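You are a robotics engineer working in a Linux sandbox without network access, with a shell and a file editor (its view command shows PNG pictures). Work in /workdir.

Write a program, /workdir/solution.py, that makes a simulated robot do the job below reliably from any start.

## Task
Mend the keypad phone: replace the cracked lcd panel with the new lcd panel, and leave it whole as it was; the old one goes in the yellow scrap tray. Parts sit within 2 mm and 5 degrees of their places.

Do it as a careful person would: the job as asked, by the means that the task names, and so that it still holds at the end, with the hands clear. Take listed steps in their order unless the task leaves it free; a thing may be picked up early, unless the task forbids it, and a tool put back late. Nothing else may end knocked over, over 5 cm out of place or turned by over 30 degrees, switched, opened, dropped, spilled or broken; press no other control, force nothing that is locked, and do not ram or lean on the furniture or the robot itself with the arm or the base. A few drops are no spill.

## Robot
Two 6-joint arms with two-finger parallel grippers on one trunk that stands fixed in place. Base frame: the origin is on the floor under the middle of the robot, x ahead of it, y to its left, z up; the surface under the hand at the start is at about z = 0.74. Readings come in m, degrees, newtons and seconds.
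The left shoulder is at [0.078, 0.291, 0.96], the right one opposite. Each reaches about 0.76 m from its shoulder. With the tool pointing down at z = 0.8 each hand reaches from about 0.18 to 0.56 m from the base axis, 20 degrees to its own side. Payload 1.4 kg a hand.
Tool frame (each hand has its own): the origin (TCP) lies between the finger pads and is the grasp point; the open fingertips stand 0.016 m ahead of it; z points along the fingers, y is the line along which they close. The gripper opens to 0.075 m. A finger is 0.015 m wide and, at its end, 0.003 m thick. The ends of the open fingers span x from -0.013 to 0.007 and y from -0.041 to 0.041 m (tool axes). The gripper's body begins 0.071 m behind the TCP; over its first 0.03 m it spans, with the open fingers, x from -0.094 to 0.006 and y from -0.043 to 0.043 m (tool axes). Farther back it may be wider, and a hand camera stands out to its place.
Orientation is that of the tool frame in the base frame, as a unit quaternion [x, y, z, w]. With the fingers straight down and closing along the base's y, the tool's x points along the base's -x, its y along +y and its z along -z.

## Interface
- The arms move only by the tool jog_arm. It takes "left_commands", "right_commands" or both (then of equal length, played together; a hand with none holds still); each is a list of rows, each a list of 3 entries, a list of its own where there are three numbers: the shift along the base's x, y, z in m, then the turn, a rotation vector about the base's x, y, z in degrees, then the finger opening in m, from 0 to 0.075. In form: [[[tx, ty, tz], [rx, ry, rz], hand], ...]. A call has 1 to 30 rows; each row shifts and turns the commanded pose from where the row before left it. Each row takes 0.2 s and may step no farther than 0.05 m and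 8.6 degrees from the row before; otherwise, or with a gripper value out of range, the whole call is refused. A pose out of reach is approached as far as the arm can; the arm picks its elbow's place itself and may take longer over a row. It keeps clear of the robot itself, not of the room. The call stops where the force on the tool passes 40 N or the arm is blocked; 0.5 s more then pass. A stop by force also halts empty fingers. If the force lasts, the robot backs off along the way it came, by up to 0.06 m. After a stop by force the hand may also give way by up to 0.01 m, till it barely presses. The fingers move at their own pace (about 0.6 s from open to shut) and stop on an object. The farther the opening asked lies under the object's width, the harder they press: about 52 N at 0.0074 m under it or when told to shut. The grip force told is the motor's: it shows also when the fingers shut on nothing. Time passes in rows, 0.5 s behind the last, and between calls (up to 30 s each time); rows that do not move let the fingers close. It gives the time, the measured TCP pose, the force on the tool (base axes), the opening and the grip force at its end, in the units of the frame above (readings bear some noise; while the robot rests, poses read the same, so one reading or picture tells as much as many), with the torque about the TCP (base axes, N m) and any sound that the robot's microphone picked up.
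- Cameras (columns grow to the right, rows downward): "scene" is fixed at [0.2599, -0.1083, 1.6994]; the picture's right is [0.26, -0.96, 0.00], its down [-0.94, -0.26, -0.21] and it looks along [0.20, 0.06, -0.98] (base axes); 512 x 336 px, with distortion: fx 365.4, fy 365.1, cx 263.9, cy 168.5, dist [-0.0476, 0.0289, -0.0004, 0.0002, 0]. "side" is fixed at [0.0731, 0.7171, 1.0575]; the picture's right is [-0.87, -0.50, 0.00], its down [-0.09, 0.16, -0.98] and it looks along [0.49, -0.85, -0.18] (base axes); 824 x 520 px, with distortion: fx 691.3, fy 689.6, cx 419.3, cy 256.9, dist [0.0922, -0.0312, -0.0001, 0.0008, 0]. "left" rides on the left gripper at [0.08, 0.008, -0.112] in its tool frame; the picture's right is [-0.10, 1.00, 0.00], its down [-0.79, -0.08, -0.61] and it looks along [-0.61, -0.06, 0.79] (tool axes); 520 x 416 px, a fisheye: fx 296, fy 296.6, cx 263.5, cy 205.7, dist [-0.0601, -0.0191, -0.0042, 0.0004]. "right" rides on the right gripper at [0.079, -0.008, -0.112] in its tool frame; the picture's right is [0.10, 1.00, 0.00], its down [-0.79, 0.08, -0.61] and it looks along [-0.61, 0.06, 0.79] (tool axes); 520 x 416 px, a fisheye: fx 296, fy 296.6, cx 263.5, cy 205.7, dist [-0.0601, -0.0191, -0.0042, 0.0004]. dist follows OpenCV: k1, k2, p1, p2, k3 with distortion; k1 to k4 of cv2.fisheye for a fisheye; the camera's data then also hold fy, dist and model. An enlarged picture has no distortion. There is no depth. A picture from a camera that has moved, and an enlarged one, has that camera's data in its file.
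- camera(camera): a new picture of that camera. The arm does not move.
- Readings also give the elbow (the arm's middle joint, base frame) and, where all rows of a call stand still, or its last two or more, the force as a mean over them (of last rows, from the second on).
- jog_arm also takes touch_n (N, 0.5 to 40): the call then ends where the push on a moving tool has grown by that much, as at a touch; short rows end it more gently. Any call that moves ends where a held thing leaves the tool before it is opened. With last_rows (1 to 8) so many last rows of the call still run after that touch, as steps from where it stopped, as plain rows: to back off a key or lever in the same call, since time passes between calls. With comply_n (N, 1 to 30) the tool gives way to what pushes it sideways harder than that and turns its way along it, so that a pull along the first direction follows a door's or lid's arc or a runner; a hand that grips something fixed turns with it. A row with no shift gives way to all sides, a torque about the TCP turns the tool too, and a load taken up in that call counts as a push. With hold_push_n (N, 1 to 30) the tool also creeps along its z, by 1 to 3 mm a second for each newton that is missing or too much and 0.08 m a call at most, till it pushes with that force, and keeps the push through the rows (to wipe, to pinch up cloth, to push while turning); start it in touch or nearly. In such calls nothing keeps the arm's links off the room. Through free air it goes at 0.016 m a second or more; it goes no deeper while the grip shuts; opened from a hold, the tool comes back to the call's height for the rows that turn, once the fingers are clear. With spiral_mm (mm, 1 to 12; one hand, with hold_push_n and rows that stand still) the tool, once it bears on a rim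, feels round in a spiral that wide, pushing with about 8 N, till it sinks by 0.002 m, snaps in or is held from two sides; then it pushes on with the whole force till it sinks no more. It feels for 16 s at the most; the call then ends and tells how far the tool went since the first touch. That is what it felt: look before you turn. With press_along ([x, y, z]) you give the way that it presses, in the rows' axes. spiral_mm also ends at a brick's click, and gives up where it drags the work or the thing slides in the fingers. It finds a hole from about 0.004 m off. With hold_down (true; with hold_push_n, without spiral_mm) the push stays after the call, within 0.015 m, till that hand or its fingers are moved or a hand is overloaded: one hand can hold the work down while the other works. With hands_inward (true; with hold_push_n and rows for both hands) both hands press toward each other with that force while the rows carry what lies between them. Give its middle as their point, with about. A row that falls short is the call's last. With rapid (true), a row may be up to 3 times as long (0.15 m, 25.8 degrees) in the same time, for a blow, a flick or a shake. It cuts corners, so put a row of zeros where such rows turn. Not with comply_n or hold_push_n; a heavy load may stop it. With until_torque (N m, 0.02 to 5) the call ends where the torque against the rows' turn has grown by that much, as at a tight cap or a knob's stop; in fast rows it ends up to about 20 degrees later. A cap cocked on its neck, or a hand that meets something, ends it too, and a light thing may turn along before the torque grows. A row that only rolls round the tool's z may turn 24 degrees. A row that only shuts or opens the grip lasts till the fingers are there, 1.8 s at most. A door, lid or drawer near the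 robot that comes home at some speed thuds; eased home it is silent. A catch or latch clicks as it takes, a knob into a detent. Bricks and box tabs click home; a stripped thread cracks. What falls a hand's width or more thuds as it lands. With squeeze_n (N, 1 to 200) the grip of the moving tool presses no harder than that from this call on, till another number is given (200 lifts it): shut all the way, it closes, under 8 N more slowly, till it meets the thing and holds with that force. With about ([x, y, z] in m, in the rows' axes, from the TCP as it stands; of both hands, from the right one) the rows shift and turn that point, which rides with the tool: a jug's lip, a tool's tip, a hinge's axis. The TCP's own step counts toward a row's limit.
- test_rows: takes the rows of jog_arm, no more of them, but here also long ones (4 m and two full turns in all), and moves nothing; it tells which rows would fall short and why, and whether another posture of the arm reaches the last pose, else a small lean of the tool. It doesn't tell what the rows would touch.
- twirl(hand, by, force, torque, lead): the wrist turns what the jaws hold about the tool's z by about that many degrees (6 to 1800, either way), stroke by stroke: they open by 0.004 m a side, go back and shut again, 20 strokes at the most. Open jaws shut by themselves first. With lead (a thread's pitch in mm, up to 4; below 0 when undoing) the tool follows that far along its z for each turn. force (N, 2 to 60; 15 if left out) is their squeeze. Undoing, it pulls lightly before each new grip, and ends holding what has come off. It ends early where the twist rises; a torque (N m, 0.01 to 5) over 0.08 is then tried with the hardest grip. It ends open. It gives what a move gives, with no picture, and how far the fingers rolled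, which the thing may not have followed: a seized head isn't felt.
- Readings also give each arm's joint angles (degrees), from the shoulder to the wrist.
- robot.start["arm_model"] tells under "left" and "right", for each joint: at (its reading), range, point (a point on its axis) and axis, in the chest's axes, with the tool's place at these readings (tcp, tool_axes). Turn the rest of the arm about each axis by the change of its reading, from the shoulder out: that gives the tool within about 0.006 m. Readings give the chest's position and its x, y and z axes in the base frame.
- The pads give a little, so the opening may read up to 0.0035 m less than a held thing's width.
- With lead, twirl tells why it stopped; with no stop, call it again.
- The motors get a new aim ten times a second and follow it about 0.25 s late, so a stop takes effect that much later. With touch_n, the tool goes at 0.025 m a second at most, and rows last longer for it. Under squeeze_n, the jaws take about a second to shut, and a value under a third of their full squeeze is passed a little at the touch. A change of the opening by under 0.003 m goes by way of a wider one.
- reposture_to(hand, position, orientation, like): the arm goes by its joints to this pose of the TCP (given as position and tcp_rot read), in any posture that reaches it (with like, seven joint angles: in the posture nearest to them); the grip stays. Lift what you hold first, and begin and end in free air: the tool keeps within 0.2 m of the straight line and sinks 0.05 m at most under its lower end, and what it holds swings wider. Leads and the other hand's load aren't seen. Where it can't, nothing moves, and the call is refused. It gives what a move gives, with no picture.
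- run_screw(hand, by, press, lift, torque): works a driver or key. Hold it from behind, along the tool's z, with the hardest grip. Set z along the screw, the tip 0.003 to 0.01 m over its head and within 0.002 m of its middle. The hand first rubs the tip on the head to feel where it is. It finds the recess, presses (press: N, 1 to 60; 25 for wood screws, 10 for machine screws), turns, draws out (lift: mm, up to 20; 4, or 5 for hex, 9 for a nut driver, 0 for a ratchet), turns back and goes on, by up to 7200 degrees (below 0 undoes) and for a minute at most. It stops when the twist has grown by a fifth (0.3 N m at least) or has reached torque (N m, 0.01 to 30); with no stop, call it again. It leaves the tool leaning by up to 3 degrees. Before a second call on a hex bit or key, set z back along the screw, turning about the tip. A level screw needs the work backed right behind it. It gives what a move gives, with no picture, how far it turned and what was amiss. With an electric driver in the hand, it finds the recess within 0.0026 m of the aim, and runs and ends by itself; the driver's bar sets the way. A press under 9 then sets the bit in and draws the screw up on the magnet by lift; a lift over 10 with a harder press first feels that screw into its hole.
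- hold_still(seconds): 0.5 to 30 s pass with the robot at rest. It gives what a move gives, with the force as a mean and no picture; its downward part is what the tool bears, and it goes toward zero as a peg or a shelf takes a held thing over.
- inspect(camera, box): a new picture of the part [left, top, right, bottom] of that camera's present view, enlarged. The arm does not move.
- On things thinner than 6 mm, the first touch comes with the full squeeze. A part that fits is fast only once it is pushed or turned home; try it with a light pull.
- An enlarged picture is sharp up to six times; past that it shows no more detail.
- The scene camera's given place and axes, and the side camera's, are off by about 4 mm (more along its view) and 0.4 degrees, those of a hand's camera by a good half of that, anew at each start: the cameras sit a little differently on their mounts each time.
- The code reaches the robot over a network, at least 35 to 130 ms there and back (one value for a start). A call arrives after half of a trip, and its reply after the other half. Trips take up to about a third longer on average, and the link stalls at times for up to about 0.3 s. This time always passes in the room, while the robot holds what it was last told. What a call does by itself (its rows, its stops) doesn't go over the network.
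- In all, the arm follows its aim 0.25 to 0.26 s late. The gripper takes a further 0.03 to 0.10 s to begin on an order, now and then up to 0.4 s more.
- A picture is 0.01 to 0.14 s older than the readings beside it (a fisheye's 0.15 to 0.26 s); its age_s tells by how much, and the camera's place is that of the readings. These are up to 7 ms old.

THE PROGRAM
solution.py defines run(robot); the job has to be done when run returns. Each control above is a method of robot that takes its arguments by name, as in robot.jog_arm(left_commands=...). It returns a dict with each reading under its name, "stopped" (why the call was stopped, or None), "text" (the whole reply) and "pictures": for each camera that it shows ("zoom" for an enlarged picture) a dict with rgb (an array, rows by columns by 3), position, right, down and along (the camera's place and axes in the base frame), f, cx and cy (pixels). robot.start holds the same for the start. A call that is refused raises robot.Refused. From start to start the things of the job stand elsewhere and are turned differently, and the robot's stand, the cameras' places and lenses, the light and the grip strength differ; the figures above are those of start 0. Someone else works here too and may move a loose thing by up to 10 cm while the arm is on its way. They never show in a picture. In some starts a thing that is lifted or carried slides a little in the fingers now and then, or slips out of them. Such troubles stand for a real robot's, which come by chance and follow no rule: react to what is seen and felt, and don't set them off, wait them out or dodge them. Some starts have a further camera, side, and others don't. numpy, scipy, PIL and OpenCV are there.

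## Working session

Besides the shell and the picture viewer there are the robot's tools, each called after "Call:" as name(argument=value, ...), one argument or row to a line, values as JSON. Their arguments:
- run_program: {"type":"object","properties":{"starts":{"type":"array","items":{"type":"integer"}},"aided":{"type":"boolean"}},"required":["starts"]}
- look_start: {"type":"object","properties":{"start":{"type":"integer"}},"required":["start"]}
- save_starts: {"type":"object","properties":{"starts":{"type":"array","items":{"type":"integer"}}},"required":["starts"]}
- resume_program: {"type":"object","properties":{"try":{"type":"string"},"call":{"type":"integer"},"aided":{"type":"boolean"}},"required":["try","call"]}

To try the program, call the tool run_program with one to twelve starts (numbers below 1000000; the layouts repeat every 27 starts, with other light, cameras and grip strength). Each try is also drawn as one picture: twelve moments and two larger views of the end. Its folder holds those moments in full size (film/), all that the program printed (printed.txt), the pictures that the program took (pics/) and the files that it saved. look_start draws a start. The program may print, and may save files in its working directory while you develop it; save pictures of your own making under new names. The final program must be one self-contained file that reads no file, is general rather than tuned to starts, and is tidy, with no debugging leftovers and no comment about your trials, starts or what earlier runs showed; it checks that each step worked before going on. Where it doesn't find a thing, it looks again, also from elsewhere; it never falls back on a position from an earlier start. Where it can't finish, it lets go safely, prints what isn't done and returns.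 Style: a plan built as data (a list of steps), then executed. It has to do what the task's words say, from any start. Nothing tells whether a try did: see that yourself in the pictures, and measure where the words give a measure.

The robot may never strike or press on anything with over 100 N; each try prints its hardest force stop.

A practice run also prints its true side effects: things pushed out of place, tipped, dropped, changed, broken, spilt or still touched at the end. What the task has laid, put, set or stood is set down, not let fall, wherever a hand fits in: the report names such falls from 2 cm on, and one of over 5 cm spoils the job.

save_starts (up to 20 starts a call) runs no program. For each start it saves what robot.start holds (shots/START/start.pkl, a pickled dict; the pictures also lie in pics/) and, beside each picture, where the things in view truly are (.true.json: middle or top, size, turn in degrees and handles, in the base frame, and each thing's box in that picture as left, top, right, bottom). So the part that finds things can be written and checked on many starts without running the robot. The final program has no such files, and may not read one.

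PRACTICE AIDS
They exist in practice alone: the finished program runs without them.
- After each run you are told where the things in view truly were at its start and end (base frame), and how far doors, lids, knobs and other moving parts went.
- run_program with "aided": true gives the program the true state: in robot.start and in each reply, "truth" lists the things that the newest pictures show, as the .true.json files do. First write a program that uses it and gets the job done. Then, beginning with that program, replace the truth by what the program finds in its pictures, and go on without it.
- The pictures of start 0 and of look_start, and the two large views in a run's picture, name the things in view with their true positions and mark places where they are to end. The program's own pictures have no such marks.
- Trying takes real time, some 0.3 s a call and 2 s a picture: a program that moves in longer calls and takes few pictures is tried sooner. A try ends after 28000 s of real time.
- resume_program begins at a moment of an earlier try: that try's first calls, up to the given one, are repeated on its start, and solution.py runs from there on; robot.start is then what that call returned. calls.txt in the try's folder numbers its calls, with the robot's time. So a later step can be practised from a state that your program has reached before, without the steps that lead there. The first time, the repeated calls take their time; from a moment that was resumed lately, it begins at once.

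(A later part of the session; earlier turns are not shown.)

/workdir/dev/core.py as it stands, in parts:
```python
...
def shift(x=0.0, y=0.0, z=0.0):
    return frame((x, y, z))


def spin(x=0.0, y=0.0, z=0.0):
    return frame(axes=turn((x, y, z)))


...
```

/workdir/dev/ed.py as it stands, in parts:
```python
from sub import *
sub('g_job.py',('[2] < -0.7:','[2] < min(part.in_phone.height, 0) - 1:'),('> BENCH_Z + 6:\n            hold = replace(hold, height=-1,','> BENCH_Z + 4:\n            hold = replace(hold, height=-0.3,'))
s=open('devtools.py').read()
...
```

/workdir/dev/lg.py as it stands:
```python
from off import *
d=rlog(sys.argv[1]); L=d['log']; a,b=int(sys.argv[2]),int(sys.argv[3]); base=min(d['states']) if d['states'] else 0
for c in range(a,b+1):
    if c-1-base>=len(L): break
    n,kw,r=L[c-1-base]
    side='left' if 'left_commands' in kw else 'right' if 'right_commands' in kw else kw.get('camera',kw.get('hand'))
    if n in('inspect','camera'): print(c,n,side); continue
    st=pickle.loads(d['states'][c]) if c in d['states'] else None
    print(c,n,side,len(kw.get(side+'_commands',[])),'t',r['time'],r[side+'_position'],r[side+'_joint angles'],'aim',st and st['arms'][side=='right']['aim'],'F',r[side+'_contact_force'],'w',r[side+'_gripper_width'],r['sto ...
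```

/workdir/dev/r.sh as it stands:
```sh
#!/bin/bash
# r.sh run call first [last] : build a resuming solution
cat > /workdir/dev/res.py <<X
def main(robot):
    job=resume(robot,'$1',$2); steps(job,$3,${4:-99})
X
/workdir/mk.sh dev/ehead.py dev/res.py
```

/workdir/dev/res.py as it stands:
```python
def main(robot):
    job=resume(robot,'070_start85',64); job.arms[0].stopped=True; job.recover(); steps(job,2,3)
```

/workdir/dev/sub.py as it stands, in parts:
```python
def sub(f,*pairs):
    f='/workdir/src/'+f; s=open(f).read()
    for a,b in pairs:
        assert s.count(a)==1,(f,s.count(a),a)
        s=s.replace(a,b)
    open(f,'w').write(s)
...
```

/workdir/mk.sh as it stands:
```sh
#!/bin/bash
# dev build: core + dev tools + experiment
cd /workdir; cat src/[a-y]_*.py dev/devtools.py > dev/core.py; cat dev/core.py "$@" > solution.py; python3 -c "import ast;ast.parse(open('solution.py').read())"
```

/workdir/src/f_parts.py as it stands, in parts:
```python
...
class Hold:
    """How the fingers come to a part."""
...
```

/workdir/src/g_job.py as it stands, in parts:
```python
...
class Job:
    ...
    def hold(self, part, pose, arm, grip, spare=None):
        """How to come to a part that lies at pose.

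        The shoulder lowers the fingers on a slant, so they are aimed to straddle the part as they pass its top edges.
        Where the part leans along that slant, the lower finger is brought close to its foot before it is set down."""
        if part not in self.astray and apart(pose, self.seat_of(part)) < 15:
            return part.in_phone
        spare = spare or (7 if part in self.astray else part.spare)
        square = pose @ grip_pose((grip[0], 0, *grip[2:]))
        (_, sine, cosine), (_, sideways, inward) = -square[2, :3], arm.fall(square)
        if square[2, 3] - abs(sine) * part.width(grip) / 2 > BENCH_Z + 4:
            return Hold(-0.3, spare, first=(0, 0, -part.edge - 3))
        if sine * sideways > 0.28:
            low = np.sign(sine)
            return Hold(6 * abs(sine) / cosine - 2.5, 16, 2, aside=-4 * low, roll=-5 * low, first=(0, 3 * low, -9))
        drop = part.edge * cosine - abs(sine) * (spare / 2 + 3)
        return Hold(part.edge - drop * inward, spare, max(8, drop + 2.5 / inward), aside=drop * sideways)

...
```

```bash
cd /workdir && cat src/d_arm.py src/f_parts.py src/z_run.py
```

```text
# ---------------------------------------------------------------- the arms

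class Trouble(Exception):
    """A step did not work."""


JOINTS = [0, 1, 3, 4, 5, 6]
SHOULDER, ELBOW, WRIST, ROLL = np.eye(6)[[1, 2, 3, 5]]
STIFFNESS = np.array([1400, 1400, 1400, 175, 175, 175])
LAG = np.array([0.45, 1.5, 0.7, 0.9, 0.8, 0.7])
KICK = np.array([0.9, 2.7, 1.4, 1.5, 1.4, 1.0])
PULSE_GAIN = np.array([0.5, 1.0, 0.8, 0.6, 0.5, 0.5])
PULSE_SCATTER = np.array([0.04, 0.25, 0.3, 0.12, 0.06, 0.06])
COMFORT = np.array([[-140, -60, 33, -70, 30, -116], [165, 110, 146, 81, 150, 116]])
FULL_STRETCH = 22  # the elbow's reading
# The readings are truest with the arm straight ahead. How far they are likely off: six joints (degrees), then a shift (mm).
STRAIGHT_AHEAD = np.array([0, 45, 75, 60, 90, 0])
LIKELY_ERRORS = np.array([0.6, 0.6, 0.9, 4, 1.7, 1.6, 5, 5, 1.5])


class Arm:
    """One arm. Poses are those of the point between the fingertips, corrected by what the camera has shown."""

    def __init__(self, robot, side):
        self.robot, self.side = robot, side
        start = robot.start
        model = start["arm_model"][side]
        chest = frame(np.array(start["chest position"]) * 1000, np.array(start["chest axes"]).T)
        self.home = np.array(model["at"])[JOINTS]
        self.limits = np.array(model["range"])[JOINTS]
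        self.pivots = carry(chest, np.array(model["point"])[JOINTS] * 1000)
        axes = np.array(model["axis"])[JOINTS] @ chest[:3, :3].T
        self.axes = axes / np.linalg.norm(axes, axis=1)[:, None]
        self.shoulder = self.pivots[0]
        self.home_tip = chest @ frame(np.array(model["tcp"]) * 1000, squared(np.array(model["tool_axes"]).T)) @ TCP_TO_TIP
        self.lens = Picture(start["pictures"][side])
        self.mount = inverse(self.home_tip) @ self.lens.pose
        self.assume(np.zeros(9))
        self.lag, self.kick, self.bias = LAG.copy(), KICK.copy(), np.zeros(6)
        self.heard, self.stopped = "", False
        self.read(start)
        self.aim, self.commanded = self.joints, self.tcp(self.joints)
        self.opening = self.width

    def forward(self, joints):
        """The tip's pose and its change with each joint."""
        pose, pivots, axes = np.eye(4), [], []
        for pivot, axis, angle in zip(self.pivots, self.axes, joints - self.home):
            pivots.append(carry(pose, pivot))
            axes.append(pose[:3, :3] @ axis)
            rotation = turn(axis * angle)
            pose = pose @ frame(pivot - rotation @ pivot, rotation)
        pose = pose @ self.home_tip
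        return pose, np.vstack([np.radians(np.cross(axes, pose[:3, 3] - np.array(pivots))).T, np.array(axes).T])

    def assume(self, errors):
        self.errors = errors
        self.drift = shift(*errors[6:] + (self.forward(STRAIGHT_AHEAD)[0] - self.forward(STRAIGHT_AHEAD + errors[:6])[0])[:3, 3])

    def actual(self, joints):
        """As forward, with the readings' errors allowed for."""
        pose, slopes = self.forward(joints + self.errors[:6])
        return self.drift @ pose, slopes

    def solve(self, goal, joints):
        """The joint readings near the given ones that bring the tip to goal, and by how many mm they miss it."""
        weights = np.array([1, 1, 1, 5, 5, 5])
        for _ in range(20):
            pose, slopes = self.actual(joints)
            error = gap(goal, pose) * weights
            if np.abs(error).max() < 0.02:
                break
            slopes = slopes * weights[:, None]
            step = np.linalg.solve(slopes.T @ slopes + 0.02 * np.eye(6), slopes.T @ error)
            if step[2] < (left := FULL_STRETCH - joints[2]):  # the other joints do what they can
                step = ELBOW * left + np.linalg.solve(slopes.T @ slopes + np.diag(0.02 + 1e6 * ELBOW), slopes.T @ (error - slopes[:, 2] * left))
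            joints = joints + step * min(1, 25 / np.abs(step).max())
        return joints, np.linalg.norm(error)

    def bearing(self, place):
        return np.degrees(np.arctan2(place[1] - self.shoulder[1], place[0] - self.shoulder[0]))

    def posture(self, goal):
        """The joint readings for a pose, and how many degrees they stay inside the range where the arm works well."""
        swing = self.bearing(goal[:3, 3]) - self.bearing(self.home_tip[:3, 3])
        twist = heading(goal) - heading(self.home_tip) - swing
        roll = (self.home[5] + twist * np.sign(self.axes[5, 2]) + 180) % 360 - 180
        joints, miss = self.solve(goal, np.array([self.home[0] + swing * np.sign(self.axes[0, 2]), 45, 75, 65, 90, roll]))
        return joints, min((joints - COMFORT[0]).min(), (COMFORT[1] - joints).min()) - 10 * miss

    def raised(self, pose, z):
        """The pose at height z or over, drawn toward the shoulder where the arm would be stretched."""
        pose = shift(z=max(0, z - pose[2, 3])) @ pose
        inward = shift(*turn((0, 0, self.bearing(pose[:3, 3]))) @ (-6, 0, 0))
        for _ in range(20):
            if self.posture(pose)[0][2] > 28:
                break
            pose = inward @ pose
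        return pose

    def read(self, reply):
        side = self.side
        coarse = np.array(reply[side + "_joint angles"])[JOINTS]
        tip = frame(np.array(reply[side + "_position"]) * 1000,
                    Rotation.from_quat(reply[side + "_tcp_rot"]).as_matrix()) @ TCP_TO_TIP
        pose, slopes = self.forward(coarse)
        weights = np.array([10, 10, 10, 17, 17, 17])
        system = np.vstack([slopes * weights[:, None], 35 * np.eye(6)])
        self.joints = coarse + np.linalg.lstsq(system, np.r_[gap(tip, pose) * weights, np.zeros(6)], rcond=None)[0]
        self.width = reply[side + "_gripper_width"] * 1000
        self.heard += reply.get("heard", "")
        self.reply, self.moved = reply, True

    @property
    def tip(self):
        return self.actual(self.joints)[0]

    def is_really_at(self, tip):
        """Takes the likeliest errors that explain where the tip is."""
        for _ in range(3):
            pose, slopes = self.actual(self.joints)
            slopes[:3] -= self.forward(STRAIGHT_AHEAD + self.errors[:6])[1][:3]
            slopes = np.c_[slopes, np.eye(6, 3)]
            self.assume(LIKELY_ERRORS * (np.linalg.pinv(slopes * LIKELY_ERRORS) @ (gap(tip, pose) + slopes @ self.errors)))

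    def look(self, points=None, margin=12):
        """A picture from the hand's camera, enlarged round the points."""
        self.lens.pose = self.tip @ self.mount
        time.sleep(0.25 * self.moved)
        self.moved = False
        if points is None:
            return Picture(self.robot.camera(camera=self.side)["pictures"][self.side], self.lens.pose)
        reply = self.robot.inspect(camera=self.side, box=self.lens.box_round(points, margin, 190))
        return Picture(reply["pictures"]["zoom"], self.lens.pose)

    def blocks(self):
        return hand_blocks(self.tip, self.width)

    def tcp(self, joints):
        return self.forward(joints)[0] @ inverse(TCP_TO_TIP)

    def play(self, aims, **options):
        """Sends joint aims as rows, one each. The robot takes rows to 0.1 mm and 0.01 degrees; the next row makes up the rest."""
        aims = np.clip(aims, self.limits[:, 0] + 0.3, self.limits[:, 1] - 0.3)
        for first in range(0, len(aims), 30):
            rows, pose = [], self.commanded
            for aim in aims[first:first + 30]:
                step = gap(self.tcp(aim), pose)
                step = np.r_[step[:3].round(1), step[3:].round(2)]
                rows.append([(step[:3] / 1000).tolist(), step[3:].tolist(), float(np.clip(self.opening, 0, 75)) / 1000])
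                pose = moved(pose, step)
            self.read(self.robot.jog_arm(**{self.side + "_commands": rows}, rapid=True, **options))
            self.aim, self.commanded = aim, pose
            if stopped := self.reply["stopped"] or next((text for name, text in self.reply.items() if "out of reach" in name), None):
                self.stopped = True
                raise Trouble(f"the {self.side} arm was stopped: {stopped}")

    @property
    def rest(self):
        """The aims at which the joints stay where they are."""
        return self.joints + self.bias

    def burden(self, joints):
        """The joints' friction as a share of the usual; the shoulder's grows as the arm reaches out."""
        return 1 - SHOULDER * (self.forward(joints)[1][2, 1] + 7) / 10

    @property
    def sinking(self):
        """How far the aims must lie ahead of rest for the shoulder to begin to lower the hand."""
        return SHOULDER * self.lag * self.burden(self.joints)

    def grip(self, opening, **options):
        """Moves the fingers till they reach that opening or stop on something."""
        self.opening = opening
        before = np.inf
        for _ in range(5):
            self.play([self.aim], **options)
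            if abs(self.width - opening) < 0.9 or abs(self.width - before) < 0.3:
                return
            before = self.width

    def way(self, start, begin, goal, pace):
        """The poses and joint readings on a swing from start (at the readings begin) to goal, with an even change of height."""
        end, span = self.posture(goal)[0], goal[:3, 3] - start[:3, 3]
        count = int(max(np.linalg.norm(span) / pace, np.abs(end - begin).max() / 9)) + 1
        for part in np.arange(1, count + 1) / count:
            guess = begin + part * (end - begin)
            pose = self.actual(guess)[0]
            pose[2, 3] = start[2, 3] + part * span[2]
            yield pose, self.solve(pose, guess)[0]

    def go(self, *goals, pace=25.0):
        """Swings through the goals; the joints' friction is allowed for on the way."""
        path = [self.joints]
        for start, goal in zip((self.tip, *goals), goals):
            path += [joints for _, joints in self.way(start, path[-1], goal, pace)]
        slack, slacks = np.zeros(6), []
        for step in np.diff(path, axis=0):
            slack = np.clip(slack + 4 * step / self.lag, -1, 1)
            slacks.append(slack)
        aims = np.array(path) + self.bias + self.lag * [slacks[0], *slacks] * [self.burden(joints) for joints in path]
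        self.play([*aims, aims[-1], path[-1] + self.bias])
        ahead = np.clip(path[-1] - self.joints, -1, 1) * (np.abs(slack) == 1)
        trace2("   go", path[-1] - self.joints, slack, self.bias, self.lag)
        self.bias = np.clip(self.bias + 0.2 * ahead, -LAG, LAG)
        self.lag = np.clip(self.lag + 0.2 * slack * ahead, 0.3 * LAG, 2 * LAG)

    def rise(self, height, pace=4.0):
        goal = self.raised(self.tip, self.tip[2, 3] + height)
        for _ in range(3):
            self.go(goal, pace=pace)
            if self.tip[2, 3] > goal[2, 3] - 0.35 * height:
                return

    def strain(self, force):
        """How far the joints' aims must lie ahead of them for the tip to push with that force (N)."""
        return np.degrees(self.forward(self.joints)[1][:3].T @ np.array(force, float)) / STIFFNESS

    def lowering(self, joints):
        """The shoulder's turn that lowers the tip by a millimetre."""
        return SHOULDER / -self.forward(joints)[1][2, 1]

    def fall(self, tip):
        """How the tip moves, in its own axes, for each mm by which the shoulder lowers it."""
        radius = np.hypot(*(tip[:3, 3] - self.shoulder)[:2]) - np.hypot(*(self.pivots[1] - self.shoulder)[:2])
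        return turn((0, 0, self.bearing(tip[:3, 3]))) @ ((tip[2, 3] - self.pivots[1, 2]) / radius, 0, -1) @ tip[:3, :3]

    def over(self, goal, height):
        """The pose from which the shoulder alone lowers the tip by height onto goal."""
        joints = self.solve(goal, self.joints)[0]
        return self.actual(joints - height * self.lowering(joints))[0]

    def land(self, drop, force=3.0, beyond=8):
        """Lowers the hand by the shoulder alone till it bears on something about drop mm below."""
        rest, per_mm = self.rest, self.lowering(self.joints)
        push = SHOULDER * self.strain((0, 0, -force))
        begin = sinking = self.sinking
        for depth in drop + np.arange(0, beyond + 1, 4):
            end = sinking + push + depth * per_mm
            self.play([*(rest + np.linspace(begin, end, int((end - begin)[1] / 0.35) + 2)), rest + end])
            trace("   land", drop, depth, "z", self.tip[2, 3], "ahead", self.aim - self.rest, "lag", sinking[1], "push", push[1], "F", self.reply[self.side + "_contact_force"])
            if (self.aim - self.rest - sinking - push / 2)[1] > 0:
                return
            begin = end
        raise Trouble(f"the {self.side} hand found nothing to bear on")

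    def bear(self, pushes):
        """With the hand in touch, plays rows of (force along x, y, z in N, roll in degrees), and eases off."""
        rest = self.rest + self.sinking
        self.play([*(rest + self.strain(push[:3]) + ROLL * push[3] for push in pushes), rest, rest - self.sinking / 2])

    def ease(self):
        self.bear(())

    def regain(self):
        """After a stop, makes the commanded pose known again."""
        self.aim, self.commanded, self.stopped = self.joints, self.tcp(self.joints), False
        aim = self.rest - self.sinking / 2
        tcp = self.tcp(aim)
        try:
            self.read(self.robot.reposture_to(hand=self.side, position=(tcp[:3, 3] / 1000).tolist(), like=self.reply[self.side + "_joint angles"],
                                              orientation=Rotation.from_matrix(tcp[:3, :3]).as_quat().tolist()))
            self.aim, self.commanded = aim, tcp
        except self.robot.Refused as refusal:
            print(refusal)

    def pulse(self, steps):
        """Moves stuck joints by small steps with a short push past their friction."""
        before, rest, signs = self.joints, self.rest, np.sign(steps)
        self.play([rest + signs * self.kick * self.burden(before) + steps / PULSE_GAIN, rest + steps])
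        done = self.joints - before
        stuck = signs * done < 0.3 * np.abs(steps)
        short = (np.clip(0.5 * signs * (steps - done) / PULSE_GAIN, -0.4, 0.3) + 0.04 * KICK * stuck) * np.abs(signs)
        self.kick = np.clip(self.kick + 0.65 * short, 0.4 * KICK, 2 * KICK)
        crept = np.clip(0.3 * done, -0.2, 0.2) * (signs == 0) * (np.abs(done) > 0.15)
        self.bias = np.clip(self.bias + 0.35 * signs * short - crept, -LAG, LAG)
        trace2("     done", done, self.kick, self.bias)

    def off(self, goal, point=(0, 0, 0)):
        """By how much a point that rides with the tip misses its goal, and its change with each joint, in the goal's axes."""
        pose, slopes = self.actual(self.joints)
        slopes[:3] += np.radians(np.cross(slopes[3:].T, pose[:3, :3] @ point)).T
        axes = np.kron(np.eye(2), goal[:3, :3].T)
        return axes @ gap(goal @ shift(*point), pose @ shift(*point)), axes @ slopes

    def settle(self, goal, within, point=(0, 0, 0), tries=10):
        """Pulses as few joints as will do till the tip is at goal, within those bounds, or something is heard."""
        kick, bias, heard = self.kick, self.bias, self.heard
        for _ in range(tries):
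            error, slopes = self.off(goal, point)
            error, slopes = error / within, slopes / np.array(within)[:, None]
            if np.abs(error).max() < 1 or self.heard != heard:
                return
            effect = (slopes ** 2).sum(0)
            plans = []
            for chosen, damping in itertools.product(np.array(list(itertools.product((False, True), repeat=6)))[1:], (1e-2, 2e-3, 3e-4)):
                used, steps = slopes[:, chosen], np.zeros(6)
                steps[chosen] = np.linalg.solve(used.T @ used + np.diag(damping * effect[chosen]), used.T @ error)
                rest = error - slopes @ steps
                scatter = effect @ (PULSE_SCATTER ** 2 * chosen + (0.2 * steps) ** 2)
                plans.append((max(np.abs(rest).max(), 0.8), rest @ rest + 0.3 * scatter, tuple(steps)))
            steps = np.array(min(plans)[2])
            trace2("   pulse", error * within, steps)
            self.pulse(steps * min(1, 1.2 / np.abs(steps).max()))
        if (self.kick > 1.8 * KICK).any():  # something is in the way, so the pulses told nothing about friction
            self.kick, self.bias = (kick + KICK) / 2, bias / 2

    def find_fingers(self):
        """Corrects the camera's place on the hand from the outline of the fingers."""
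        fingers, tip = finger_shape(self.width), self.tip
        picture = self.look(carry(tip, fingers.outline.points), 18)
        fit = locate(picture, fingers, about(tip, lifts=(0, -3, 3)), 8, doubt=(10, 10, 10, 0.1, 0.1, 0.1), keep=6, enough=0.9)
        snap("fingers_" + self.side, picture, tip=tip, width=self.width, fit=fit.pose)
        trace("fingers", self.side, fit.share, gap(inverse(tip) @ fit.pose, np.eye(4)))
        if fit.share > 0.7:
            self.mount = inverse(fit.pose) @ picture.pose
        return fit.share > 0.7


# ---------------------------------------------------------------- the things of the job

@dataclass(eq=False)
class Thing:
    name: str
    size: tuple
    pattern: list  # (colours, half size, centre) patches as seen from above; the earlier ones cover the later
    shape: Shape = None

    def corners(self, pose, margin=0):
        half = np.divide(self.size[:2], 2) + margin
        return carry(pose, corners((*-half, 0), (*half, self.size[2])))


def grip_pose(grip, height=0.0):
    """The tip's pose in a part's frame, with the fingers' lowest corner at that height."""
    azimuth, lean, along = (*grip, 0)[:3]
    return pointing((0, along, height + 5.5 * abs(np.sin(np.radians(lean)))), azimuth, lean)


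@dataclass
class Hold:
    """How the fingers come to a part."""
    height: float  # of the fingertips over the part's underside
    spare: float  # opening beyond the part's width
    hover: float = 0.0  # from how high the fingertips are set on what lies beside the part, if they are
    snug: float = None  # a smaller spare for that, where it is a narrow ledge
    aside: float = 0.0  # how far off the part's middle they begin to close
    roll: float = 0.0  # how far the hand is tipped against the part, about the fingers' width
    first: tuple = (0, 0, 0)  # where, from the hovering tip and in its axes, they stop first

    def pose(self, grip):
        return grip_pose(grip, self.height) @ shift(y=self.aside) @ spin(self.roll)


@dataclass(eq=False)
class Part(Thing):
    seat: np.ndarray = None  # its place in the holder's frame
    tint: tuple = None  # colours, and the least share of its top that has them
    play: float = 1.3  # how far its corners may lie beside that place
    squeeze: float = 25.0
    give: float = 0.4  # how much less than its width the opening reads
    in_phone: Hold = None
    spare: float = 14.0  # the opening beyond its width where it lies on the bench
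    grips: tuple = ()  # (azimuth, lean, y) of the hand in the part's frame that suit the phone, the best first
    loose_grips: tuple = ()  # further ones for moves that keep away from the phone
    lead: np.ndarray = None  # where, from its seat, it first touches the phone on its way in
    riders: tuple = ()  # (name, outline) of the small parts that lie loose on it
    pushes: tuple = ()  # (force along the holder's x, y, z in N, roll in degrees) that bring it home from there

    def width(self, grip):
        return self.size[1 if grip[0] % 180 == 0 else 0]

    @property
    def edge(self):
        """How high its sides are."""
        return self.shape.boxes[0][1][2]

    def shows(self, picture, pose, blocks):
        """Whether its colour shows at that pose."""
        points = carry(pose, np.array(list(itertools.product(*2 * [np.linspace(-0.45, 0.45, 20)], [1]))) * (*self.size[:2], self.edge))
        colours = colours_at(picture, points[None])
        tinted = np.any([colours[name][0] for name in self.tint[0].split()], axis=0)
        shown = picture.holds(picture.project(points)) & ~screened(picture.pose[:3, 3], points, blocks)
        return tinted[shown].sum() > self.tint[1] * shown.sum()


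def wiggle(down, side, roll, count=8):
    angles = np.arange(count) * 2 * np.pi / count
    return tuple((side * np.cos(angle), side * np.sin(angle), -down, roll * np.sin(2 * angle)) for angle in angles)


PRESS = tuple((0, 0, -down, 0) for down in (8, 13, 18, 18, 12, 6))
MIDDLE = (0, 0)
PHONE = Thing("phone", (68, 176, 34), [("dark pale", (3, 3), (0, -19)), ("red", (24, 57), MIDDLE),
                                      ("pale dark bench", (34, 88), MIDDLE), ("bench", (60, 110), MIDDLE)], HOLDER)
TRAY = Thing("scrap tray", (90, 110, 24), [("yellow orange pale", (30, 30), MIDDLE), ("yellow", (45, 55), MIDDLE), ("bench dark", (53, 63), MIDDLE)],
             TRAY_SHAPE)
TRAY_FLOOR = 4.0
OVER_PHONE = ((270, 0), (270, 5), (270, 10), (270, 14))
ANY_WAY = ((270, 0), (90, 0), (270, -15), (90, -15))
OFF_CENTRE = ((270, 0, 28), (270, 0, -28), (90, 0, 28), (90, 0, -28))
COVER = Part("cover", (48, 114, 5.55), [("dark pale", (3, 3), (0, -19)), ("red", (24, 57), MIDDLE), ("bench dark", (40, 73), MIDDLE)], COVER_SHAPE,
             seat=shift(z=34), tint=("red", 0.5), in_phone=Hold(2, 27, first=(0, 0, -6)), grips=OVER_PHONE,
             loose_grips=ANY_WAY + OFF_CENTRE, lead=shift(z=2.5), pushes=wiggle(4, 2.5, 1) + PRESS)
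HOUSING = replace(COVER, name="rear housing", size=(48, 114, 11.2), shape=HOUSING_SHAPE, seat=shift(z=27), tint=("grey pale", 0.68),
                  riders=(("battery", BATTERY),), pattern=[("white", (16, 22), (0, 22)), ("grey", (24, 57), MIDDLE), ("bench", (40, 73), MIDDLE)])
BOARD = Part("board", (42.4, 108.8, 3), [("pale dark red orange", (16, 14), (0, 29)), ("pale dark red orange", (11, 9), (0, -38)),
                                         ("green", (21, 54), MIDDLE), ("bench dark pale", (28, 61), MIDDLE)], BOARD_SHAPE,
             seat=shift(z=28.5), tint=("green", 0.2), squeeze=22, give=1.4, in_phone=Hold(-1.2, 18, 2.4, 3.6), spare=10,
             grips=((270, 0, -2), (270, 5, -5), (270, 10, -8), (270, 14, -8)), loose_grips=ANY_WAY, lead=shift(z=3),
             riders=(("loudspeaker", LOUDSPEAKER), ("camera module", CAMERA_MODULE)), pushes=wiggle(2, 2.5, 1) + ((0, 0, -3, 0),))
FLEX = ("orange red", (9, 5), (0, 17))
ROUND_PANEL = ("bench dark yellow", (23, 28), MIDDLE), ("bench yellow", (42, 48), MIDDLE)
NEW_PANEL = Part("new panel", (35, 46, 3.1), [("green", (4, 4), (0, -10.5)), FLEX, ("pale", (17.5, 23), MIDDLE), *ROUND_PANEL],
                 PANEL_SHAPE + GREEN_DOT, seat=shift(0, -23.88, 25.45), tint=("orange red yellow", 0.03), play=0.6, give=1.0, in_phone=Hold(0, 9, 5),
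                 grips=((270, 5), (270, 9), (270, 13), (270, 17)),
                 loose_grips=tuple((azimuth, lean) for lean in (0, -15, -25, -35, -42) for azimuth in (270, 90, 180, 0)),
                 lead=shift(1.7, 1.7, 2.0) @ spin(2.3, -2.2, 0),
                 pushes=tuple((-1.5 * side, -side, -down, roll) for side, down, roll in (
                     (1, 1, 0), (1.5, 1, 0), (2, 1, 0), (2.5, 1, 0), (2.5, 1, 0), (2.5, 2.5, 0), (2.5, 3.5, 0.8), (2.5, 3.5, 1.5), (2.5, 3.5, 0),
                     (2.5, 4.5, -0.8), (2.5, 4.5, -1.5), (2.5, 4.5, 0), (2.5, 5.5, 0.8), (2.5, 5.5, 1.5), (2.5, 5.5, 0), (2.5, 6, -1.5), (2.5, 6, 0))))
OLD_PANEL = replace(NEW_PANEL, name="cracked panel", shape=PANEL_SHAPE,
                    pattern=[FLEX, ("pale orange", (4, 4), (0, -10.5)), ("pale orange", (17.5, 23), MIDDLE), *ROUND_PANEL])
PANELS = (OLD_PANEL, NEW_PANEL)
PARTS = (*PANELS, BOARD, HOUSING, COVER)



def run(robot):
    job = Job(robot)
    for number, step in enumerate(PLAN):
        if not carry_out(job, *step):
            job.withdraw()
            print("Not done:", "; ".join(title for title, *_ in PLAN[number:]))
            break
    else:
        print("The new panel is in, the phone is shut and the cracked panel lies in the scrap tray.")
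    for name, in_place in job.in_place.items():
        if not in_place:
            print(f"Not done: the {name} was not seen in its place.")
```

```bash
cd /workdir && ls runs | tail -8 && tail -40 runs/073*/printed.txt | cut -c1-220; cat dev/ehead.py | head -120
```

```text
070_start83
070_start84
070_start85
070_start86
070_start87
071_start85
072_start85
073_start85
CRASH Trouble('the left arm was stopped: stopped in row 1 (left hand): the force on the tool passed its limit at 40 N (the readings are from after the stop); the commanded pose is now the measured one')
def run(robot):
    import traceback
    rec=Recorder(robot)
    try: main(rec)
    except Exception as e: trace('CRASH',traceback.format_exc()); print('CRASH',repr(e)[:200])
    save_all(rec)
```

```bash
cd /workdir && ls runs/073_start85; cd dev && python3 lg.py 073_start85 64 200 2>&1 | cut -c1-230 | tail -60; tail -8 ../runs/073_start85/calls.txt | cut -c1-600
```

```text
calls.txt
film
film.png
log.pkl
pics
printed.txt
solution.py
trace.txt
trace2.txt
64 jog_arm left 1 t 130.2 [0.4821, 0.0974, 0.7772] [24.8, 35.0, 0.0, 125.1, -16.6, 101.8, 108.8] aim [ 17.52  37.30  93.91  42.20  87.29 106.91] F [-2.9, 1.8, 5.0] w 0.0522 stopped in row 1 (left hand): the force on the tool passe
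65 reposture_to left 0 t 95.5 [0.4672, 0.119, 0.819] [17.6, 37.3, 0.0, 93.7, 42.7, 87.4, 106.9] aim [ 17.54  36.33  93.72  42.19  87.21 106.85] F [0.8, -0.4, -0.6] w 0.0393  []
66 reposture_to right 0 t 96.3 [0.1941, -0.4648, 0.9561] [-50.4, -2.9, 0.0, 112.9, 70.3, 90.9, 1.1] aim [-50.46  -3.37 112.71  70.23  90.92   1.18] F [0.0, 0.0, 0.0] w 0.0753  []
67 jog_arm left 1 t 97.1 [0.4673, 0.1189, 0.8192] [17.6, 37.3, 0.0, 93.7, 42.7, 87.4, 106.9] aim [ 17.54  36.33  93.72  42.19  87.21 106.85] F [0.5, -0.5, -0.7] w 0.0393  []
68 jog_arm left 1 t 98.0 [0.4673, 0.1187, 0.8194] [17.6, 37.3, 0.0, 93.7, 42.7, 87.4, 106.9] aim [ 17.54  36.33  93.72  42.19  87.21 106.85] F [1.4, 0.0, -1.7] w 0.0472  []
69 jog_arm left 4 t 99.4 [0.4674, 0.119, 0.8191] [17.6, 37.3, 0.0, 93.7, 42.7, 87.4, 106.9] aim [ 17.63  37.10  93.53  42.71  87.32 106.83] F [1.5, -0.2, -0.2] w 0.0472  []
70 jog_arm left 18 t 103.6 [0.1998, 0.4649, 0.9581] [-50.8, -5.0, 0.0, 113.9, 68.2, 88.3, -1.1] aim [-50.82  -4.90 114.05  67.81  87.96  -1.81] F [0.4, 0.2, 0.2] w 0.0472  []
71 inspect scene
72 inspect scene
73 inspect scene
74 inspect scene
75 inspect scene
76 jog_arm left 20 t 110.1 [0.4903, 0.0977, 0.8011] [19.1, 49.3, 0.0, 76.2, 52.9, 87.4, 105.7] aim [ 18.68  48.73  75.91  52.35  87.91 105.79] F [0.3, -1.0, -0.2] w 0.0751  []
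77 inspect left
78 inspect left
79 jog_arm left 14 t 116.9 [0.4784, 0.0998, 0.8152] [24.5, 27.5, 0.0, 123.5, -5.5, 101.3, 108.5] aim [ 24.51  26.95 123.22  -6.56 101.55 108.40] F [0.5, 1.0, -0.7] w 0.0644  []
80 inspect left
81 jog_arm left 5 t 119.3 [0.4766, 0.0966, 0.7999] [25.3, 30.0, 0.0, 126.0, -12.3, 102.1, 109.0] aim [ 25.42  29.72 125.70 -12.51 102.12 109.10] F [0.0, -0.8, 0.4] w 0.0644  []
82 jog_arm left 2 t 120.3 [0.4757, 0.0966, 0.791] [25.4, 31.6, 0.0, 126.0, -13.5, 102.2, 109.1] aim [ 25.39  30.95 125.78 -13.67 102.14 109.07] F [-0.1, 0.2, -0.7] w 0.0644  []
83 jog_arm left 2 t 121.3 [0.4766, 0.0957, 0.7873] [25.5, 32.5, 0.0, 126.0, -14.6, 102.3, 109.2] aim [ 25.50  31.89 125.81 -14.64 102.23 109.20] F [0.5, -0.7, -0.5] w 0.0644  []
84 inspect left
85 inspect left
86 jog_arm left 2 t 124.8 [0.4811, 0.0953, 0.783] [25.3, 33.9, 0.0, 125.1, -15.4, 102.3, 109.1] aim [ 25.18  33.29 125.08 -15.70 102.22 108.99] F [-0.2, 0.8, -0.6] w 0.0644  []
87 jog_arm left 2 t 125.8 [0.4835, 0.0968, 0.7817] [24.8, 34.4, 0.0, 125.2, -16.4, 101.9, 108.8] aim [ 24.88  34.00 124.96 -16.83 101.96 108.80] F [-0.9, 0.5, -1.3] w 0.0644  []
88 inspect left
89 jog_arm left 8 t 128.5 [0.4824, 0.0965, 0.7794] [24.9, 34.7, 0.0, 125.2, -16.6, 101.9, 108.9] aim [ 24.82  37.32 125.00 -16.71 101.86 108.77] F [-5.1, 3.0, 9.8] w 0.0643  []
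90 inspect left
91 jog_arm left 1 t 130.2 [0.4821, 0.0974, 0.7772] [24.8, 35.0, 0.0, 125.1, -16.6, 101.8, 108.8] aim [ 24.82  37.32 125.00 -16.71 101.86 108.77] F [-2.9, 1.8, 5.0] w 0.0522 stopped in row 1 (left hand): the force on the tool passe
84 121.6 s inspect
85 121.8 s inspect
86 124.8 s jog_arm
87 125.8 s jog_arm
88 126.1 s inspect
89 128.5 s jog_arm
90 128.8 s inspect
91 130.2 s jog_arm
```

```bash
cd /workdir && cat runs/073_start85/trace.txt | cut -c1-200 | tail -30; ls runs/073_start85/film runs/073_start85/pics | head -60
```

```text
  see rear housing 0.89 159 moved [ 0.34  0.39 -0.95  0.03 -0.37  0.17] at [491.55 106.32 754.43] tilt 41.29 seat 
  lined [ 0.92 -0.90  0.31 -0.06 -0.28  0.15] n 87
  see rear housing 0.81 138 moved [ 0.23  0.73  0.05 -0.07  0.08  0.06] at [491.77 107.05 754.48] tilt 41.21 seat 
   land 2 2 z 758.46 ahead [-0.10  3.03 -0.05  0.17 -0.02 -0.08] lag 1.47 push 1.64 F [-5.1, 3.0, 9.8]
  see rear housing 0.81 138 moved [-1.00 -0.37 -1.98  0.03  0.21 -0.04] at [490.78 106.68 752.50] tilt 41.0 seat 
  landed [-0.08  0.42  1.31 -0.40 -0.31  0.12] turned [ 0.03  0.21 -0.04] n 90
  [call 91] stopped in row 1 (left hand): the force on the tool passed its limit at 40 N (the readings are from after the stop); the commanded pose is now the measured one None
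CRASH Traceback (most recent call last):
  File "solution.py", line 1775, in run
    try: main(rec)
         ~~~~^^^^^
  File "solution.py", line 1779, in main
    job=resume(robot,'070_start85',64); job.arms[0].stopped=True; job.recover(); steps(job,2,3)
                                                                  ~~~~~~~~~~~^^
  File "solution.py", line 1585, in recover
    self.tidy(part)
    ~~~~~~~~~^^^^^^
  File "solution.py", line 1575, in tidy
    self.pick(part, arm, grip)
    ~~~~~~~~~^^^^^^^^^^^^^^^^^
  File "solution.py", line 1364, in pick
    arm.grip(width - PINCH, squeeze_n=part.squeeze)
    ~~~~~~~~^^^^^^^^^^^^^^^^^^^^^^^^^^^^^^^^^^^^^^^
  File "solution.py", line 582, in grip
    self.play([self.aim], **options)
    ~~~~~~~~~^^^^^^^^^^^^^^^^^^^^^^^
  File "solution.py", line 561, in play
    raise Trouble(f"the {self.side} arm was stopped: {stopped}")
<run_path>.Trouble: the left arm was stopped: stopped in row 1 (left hand): the force on the tool passed its limit at 40 N (the readings are from after the stop); the commanded pose is now the measure

runs/073_start85/film:
00_92s.png
01_97s.png
02_97s.png
03_104s.png
04_104s.png
05_110s.png
06_110s.png
07_117s.png
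08_117s.png
09_125s.png
10_125s.png
11_130s.png

runs/073_start85/pics:
089_zoom.json
089_zoom.png
090_zoom.json
090_zoom.png
091_zoom.json
091_zoom.png
092_zoom.json
092_zoom.png
093_zoom.json
093_zoom.png
096_zoom.json
096_zoom.png
097_zoom.json
097_zoom.png
100_zoom.json
100_zoom.png
104_zoom.json
104_zoom.png
105_zoom.json
105_zoom.png
109_zoom.json
109_zoom.png
111_zoom.json
111_zoom.png
```

View /workdir/runs/073_start85/film.png

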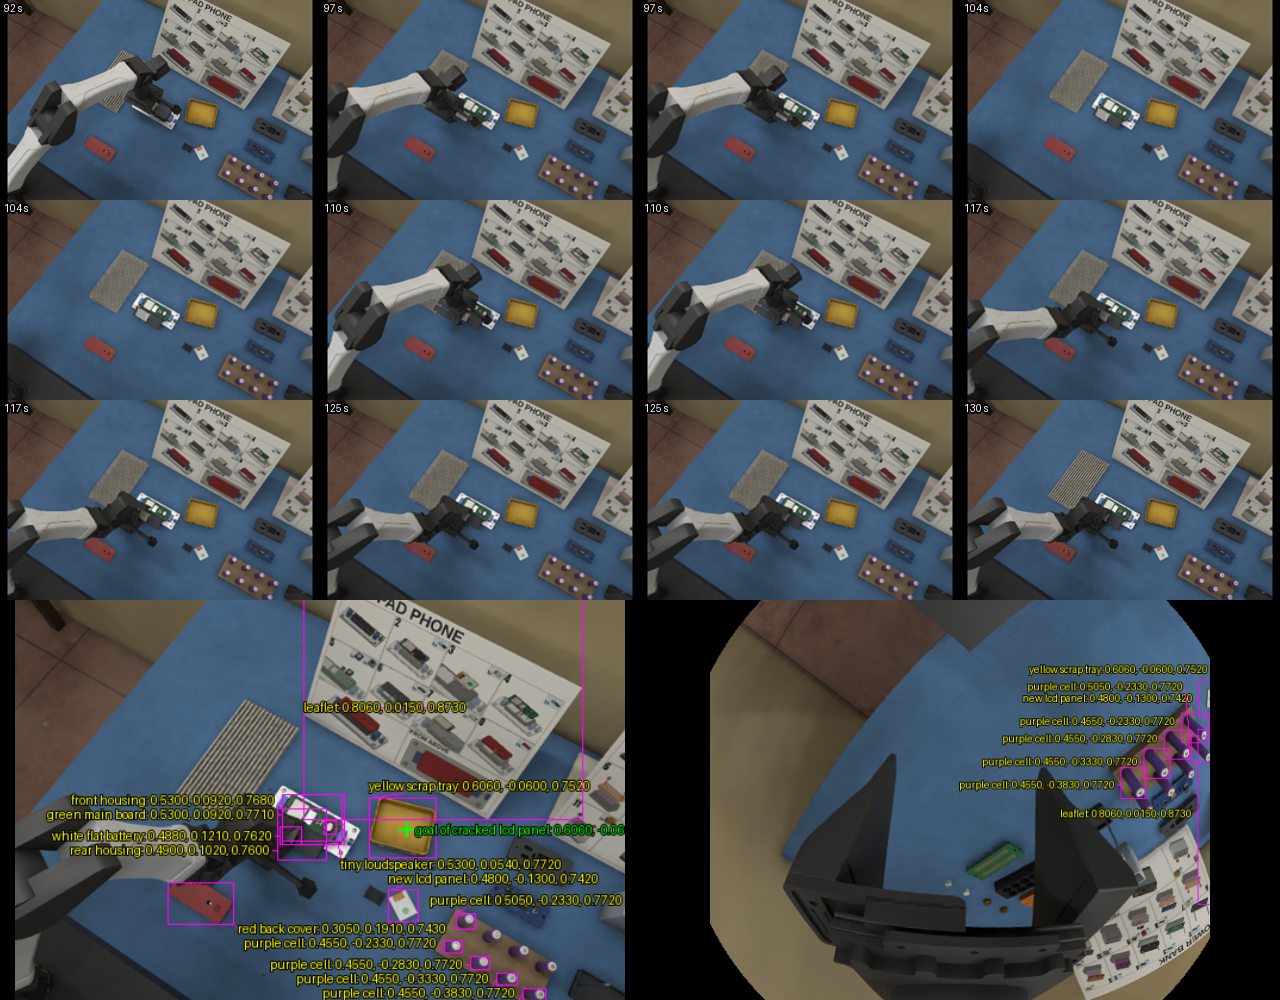

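```bash
cd /workdir && python3 -c "
import cv2
a=cv2.imread('runs/073_start85/pics/111_zoom.png'); print(a.shape)
cv2.imwrite('v/m.jpg',a)
"
```

```text
(520, 520, 3)
```

View /workdir/v/m.jpg

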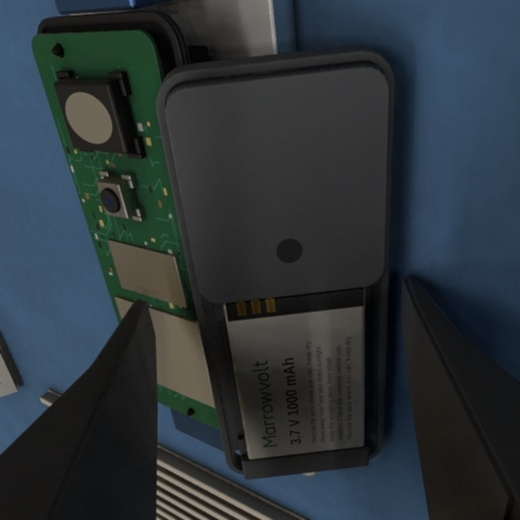

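```bash
cd /workdir && python3 - <<'E'
import sys; sys.path.insert(0,'dev')
from sub import *
sub('g_job.py',("return Hold(6 * abs(sine) / cosine - 2.5, 16, 2, aside=-4 * low, roll=-5 * low, first=(0, 3 * low, -9))",
 "return Hold(6 * abs(sine) / cosine, 16, 2, aside=-4 * low, first=(0, 3 * low, -9))"))
sub('f_parts.py',("    roll: float = 0.0  # how far the hand is tipped against the part, about the fingers' width\n",""),
 (" @ shift(y=self.aside) @ spin(self.roll)"," @ shift(y=self.aside)"))
E
./mk.sh dev/ehead.py dev/res.py
```

```text
(no output)
```

Call:
resume_program(
  try="070_start85",
  call=64,
)

```text
start 85: the program ran to its end; ended at 149 s after 43 calls; force stops 0; side effects: none; picture: runs/074_start85/film.png
truly, at the start (base frame, m): new lcd panel middle [0.48, -0.13, 0.742], turned -124.0 degrees; front housing middle [0.53, 0.092, 0.768], turned -90.0 degrees; rear housing middle [0.53, 0.092, 0.772], turned -90.0 degrees; red back cover middle [0.53, 0.092, 0.777], turned -90.0 degrees; scrap tray top [0.606, -0.06, 0.744], turned -74.0 degrees; purple cell middle [0.455, -0.233, 0.772], turned 98.0 degrees; purple cell middle [0.455, -0.283, 0.772], turned 145.0 degrees; purple cell middle [0.505, -0.233, 0.772], turned -90.0 degrees; purple cell middle [0.505, -0.283, 0.772], turned -43.0 degrees; purple cell middle [0.455, -0.333, 0.772], turned -168.0 degrees; purple cell middle [0.505, -0.333, 0.772], turned 4.0 degrees; yellow scrap tray middle [0.606, -0.06, 0.752], turned -74.0 degrees; purple cell middle [0.455, -0.383, 0.772], turned -121.0 degrees; purple cell middle [0.505, -0.383, 0.772], turned 51.0 degrees
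truly, at the end (base frame, m): new lcd panel middle [0.48, -0.13, 0.742], turned -124.0 degrees; green main board middle [0.53, 0.092, 0.771], turned -90.0 degrees; tiny loudspeaker middle [0.53, 0.054, 0.772], turned -90.0 degrees; white flat battery middle [0.379, 0.18, 0.749], turned -90.0 degrees; front housing middle [0.53, 0.092, 0.768], turned -90.0 degrees; rear housing middle [0.38, 0.16, 0.745], turned -90.0 degrees; red back cover middle [0.305, 0.191, 0.743], turned -90.0 degrees; scrap tray top [0.606, -0.06, 0.744], turned -74.0 degrees; yellow scrap tray middle [0.606, -0.06, 0.752], turned -74.0 degrees; purple cell middle [0.455, -0.383, 0.772], turned -121.0 degrees; purple cell middle [0.455, -0.333, 0.772], turned -168.0 degrees; purple cell middle [0.455, -0.283, 0.772], turned 145.0 degrees; purple cell middle [0.505, -0.383, 0.772], turned 51.0 degrees; power bank base middle [0.515, -0.503, 0.794], turned -90.0 degrees; purple cell middle [0.505, -0.333, 0.772], turned 4.0 degrees; purple cell middle [0.455, -0.233, 0.772], turned 98.0 degrees
```

```bash
cd /workdir && cat runs/074_start85/trace.txt | cut -c1-200 | tail -22; cd dev; python3 lg.py 070_start87 318 330 | cut -c1-200; cd ..; grep -n "PICK\|TROUBLE\|TIDY\|SHOVE\|SET DOWN\|FIT" runs/070_start87/trace.txt | cut -c1-170; dev/r.sh 070_start87 325 8
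```

```text
  outline 0.51 [497.28 233.72 745.81] -92.93 12.48
  poor 0.37 [492.54 126.66 750.45]
  wide 0.96 115 [490.39 108.49 754.85]
  see rear housing 0.96 115 moved [ -1.17  -0.37  14.85   0.92 -40.72  -3.96] at [490.39 108.49 754.85] tilt 40.72 seat 
TIDY rear housing [-36.88   9.92  14.85] [ -0.12 -40.72  -1.14] left (270, 0) crowding 0 n 83
PICK rear housing left (270, 0) n 83
  see rear housing 0.85 132 moved [ 1.65 -1.82  0.02 -0.05 -0.38  0.25] at [492.04 106.67 754.86] tilt 41.1 seat 
  hold 5.23 16 2 -4.0
  see rear housing 0.74 132 moved [-0.08  0.22 -0.58 -0.07 -0.16  0.10] at [491.96 106.89 754.28] tilt 41.26 seat 
  lined [ 0.09 -0.08  0.75 -0.28 -0.59  0.15] n 91
  see rear housing 0.77 137 moved [0.13 0.70 0.08 0.02 0.11 0.11] at [492.09 107.59 754.36] tilt 41.15 seat 
   land 2 2 z 760.98 ahead [-0.09  2.98  0.00  0.20  0.00 -0.01] lag 1.48 push 1.63 F [-5.7, 1.9, 10.2]
  see rear housing 0.74 131 moved [-0.64 -0.48 -1.92  0.07  0.16 -0.09] at [491.45 107.11 752.44] tilt 40.99 seat 
  landed [-0.89  1.19  1.57 -0.61 -0.75  0.16] turned [ 0.07  0.16 -0.09] n 94
  grip 47.0 n 96 [ 0.11 -2.96 -1.31 -0.24 -0.60  0.09]
  load rear housing 0.78 119 w 47.0 moved [-0.24  0.21 -0.13 -0.19  0.76 -0.39] held [ 0.20 -0.13  3.86 -0.20 -1.00  0.26]
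SET DOWN rear housing [376.00 164.00 740.00] n 98
  load rear housing 0.92 141 w 47.0 moved [ 0.09  0.11 -0.17  0.11 -0.30 -0.08] held [ 0.15 -0.23  4.03 -0.30 -0.70  0.35]
   land 10.03 10.03 z 742.29 ahead [ 0.03  1.58 -0.06  0.15  0.04 -0.00] lag 1.23 push 0.72 F [-1.9, -0.3, 2.9]
   land 10.03 14.03 z 741.71 ahead [ 0.08  2.07  0.10 -0.00  0.10  0.01] lag 1.23 push 0.72 F [-2.5, 1.2, 5.4]
===== take off the rear housing n 107
===== end n 107
318 jog_arm left 2 t 448.6 [0.5299, 0.1389, 0.7855] [14.7, 57.6, 0.0, 63.4, 58.8, 91.9, 104.0] aim [ 14.51  56.74  63.11  59.06  91.90 103.93] F [1.3, -0.3, 0.0] w 0.0471  []
319 jog_arm left 2 t 449.8 [0.5312, 0.1396, 0.7884] [14.5, 57.2, 0.0, 63.4, 58.8, 92.0, 104.0] aim [ 14.43  56.69  63.09  59.10  91.84 103.86] F [-0.7, 0.3, 0.1] w 0.0471  []
320 inspect left
321 jog_arm left 5 t 451.7 [0.5295, 0.1409, 0.7835] [14.5, 57.8, 0.0, 63.4, 58.8, 91.9, 104.0] aim [ 14.46  59.45  63.11  59.03  91.89 103.92] F [-3.6, 1.1, 3.0] w 0.0471  []
322 jog_arm left 16 t 455.5 [0.5295, 0.1405, 0.7827] [14.5, 58.0, 0.0, 63.2, 58.9, 91.9, 104.0] aim [ 14.36  58.17  63.12  59.04  91.83 103.90] F [-6.7, 1.6, -0.7] w 0.0471  [('heard', 'snap')]
323 jog_arm left 1 t 456.9 [0.5303, 0.14, 0.783] [14.5, 57.9, 0.0, 63.2, 58.8, 91.9, 104.0] aim [ 14.36  58.17  63.12  59.04  91.83 103.90] F [1.7, -0.6, 0.6] w 0.0613  []
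324 jog_arm left 9 t 459.4 [0.5284, 0.1413, 0.8117] [14.4, 55.6, 0.0, 61.1, 63.6, 91.9, 104.0] aim [ 14.42  55.25  60.15  64.01  91.80 103.92] F [2.7, -1.4, -0.9] w 0.0613  []
325 inspect left
326 jog_arm left 16 t 463.9 [0.301, 0.2189, 0.7988] [9.7, 10.7, 0.0, 138.4, 31.4, 91.5, 99.3] aim [  9.87  11.02 138.11  30.11  91.40  99.62] F [-0.7, 0.1, -0.7] w 0.0613  []
327 inspect left
328 jog_arm left 6 t 466.1 [0.3045, 0.2182, 0.7754] [9.9, 15.4, 0.0, 140.0, 24.4, 91.6, 99.7] aim [  9.79  15.23 139.59  24.49  91.54  99.82] F [0.5, 0.7, -0.6] w 0.0613  []
329 jog_arm left 2 t 467.1 [0.3069, 0.218, 0.7709] [9.9, 16.5, 0.0, 140.0, 23.0, 91.7, 99.7] aim [  9.97  16.05 139.60  23.26  91.74  99.84] F [-0.2, 0.8, -0.5] w 0.0613  []
330 jog_arm left 2 t 468.1 [0.3074, 0.2168, 0.7658] [10.3, 17.8, 0.0, 140.0, 21.8, 92.1, 100.0] aim [ 10.07  17.09 139.59  21.91  91.90  99.95] F [-0.2, -0.2, -0.8] w 0.0613  []
13:PICK cover left (270, 0) n 15
24:SET DOWN cover [306.00 216.00 740.00] n 31
31:PICK rear housing left (270, 0) n 42
45:SET DOWN rear housing [378.00 190.00 740.00] n 65
52:PICK board left (270, 0, -2) n 75
66:SET DOWN board [450.00 166.00 740.00] n 93
73:PICK cracked panel left (270, 5) n 101
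84:SET DOWN cracked panel [350.00   0.00 740.00] n 118
87:PICK cracked panel left (180, -25) n 127
96:SET DOWN cracked panel [634.76  21.66 748.78] n 144
105:PICK new panel right (270, -35) n 158
109:TROUBLE fit the new panel the new panel is not where it was n 161
123:PICK new panel right (180, -35) n 189
133:SET DOWN new panel [350.00   0.00 740.00] n 205
136:PICK new panel left (270, 5) n 214
146:FIT new panel n 229
162:PICK board left (270, 0, -2) n 248
170:FIT board n 260
208:PICK rear housing left (270, 0) n 300
216:FIT rear housing n 313
230:PICK cover left (270, 0) n 325
237:TROUBLE snap the cover on the cover is not where it was n 335
338:TROUBLE snap the cover on did not find the cover n 409
343:TIDY cover [ 0.05 -0.22 28.31] [0.90 0.80 0.54] left (270, 0) crowding 0 n 415
```

Call:
resume_program(
  try="070_start87",
  call=325,
)

```text
start 87: the program ran to its end; ended at 505 s after 29 calls; force stops 0; side effects: none; picture: runs/075_start87/film.png
truly, at the start (base frame, m): new lcd panel middle [0.605, -0.087, 0.742], turned -107.0 degrees; front housing middle [0.53, 0.142, 0.768], turned -90.0 degrees; rear housing middle [0.53, 0.142, 0.772], turned -90.0 degrees; red back cover middle [0.53, 0.142, 0.777], turned -90.0 degrees; scrap tray top [0.641, 0.025, 0.744], turned -21.0 degrees; purple cell middle [0.455, -0.183, 0.772], turned 98.0 degrees; purple cell middle [0.455, -0.233, 0.772], turned 145.0 degrees; purple cell middle [0.505, -0.183, 0.772], turned -90.0 degrees; purple cell middle [0.455, -0.283, 0.772], turned -168.0 degrees; purple cell middle [0.505, -0.233, 0.772], turned -43.0 degrees; purple cell middle [0.505, -0.283, 0.772], turned 4.0 degrees; purple cell middle [0.455, -0.333, 0.772], turned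 -121.0 degrees; yellow scrap tray middle [0.641, 0.025, 0.752], turned -21.0 degrees; purple cell middle [0.505, -0.333, 0.772], turned 51.0 degrees; blue control board middle [0.59, -0.258, 0.755], turned -92.0 degrees
truly, at the end (base frame, m): new lcd panel middle [0.53, 0.119, 0.767], turned -90.0 degrees; front housing middle [0.53, 0.142, 0.768], turned -90.0 degrees; rear housing middle [0.53, 0.142, 0.772], turned -90.0 degrees; red back cover middle [0.53, 0.142, 0.777], turned -90.0 degrees; cracked lcd panel middle [0.635, 0.028, 0.746], turned -116.0 degrees; scrap tray top [0.641, 0.025, 0.744], turned -21.0 degrees; purple cell middle [0.455, -0.333, 0.772], turned -121.0 degrees; purple cell middle [0.455, -0.283, 0.772], turned -168.0 degrees; power bank base middle [0.515, -0.453, 0.794], turned -90.0 degrees; purple cell middle [0.505, -0.333, 0.772], turned 51.0 degrees; purple cell middle [0.455, -0.233, 0.772], turned 145.0 degrees; purple cell middle [0.505, -0.283, 0.772], turned 4.0 degrees; purple cell middle [0.455, -0.183, 0.772], turned 98.0 degrees; purple cell middle [0.505, -0.233, 0.772], turned -43.0 degrees
```

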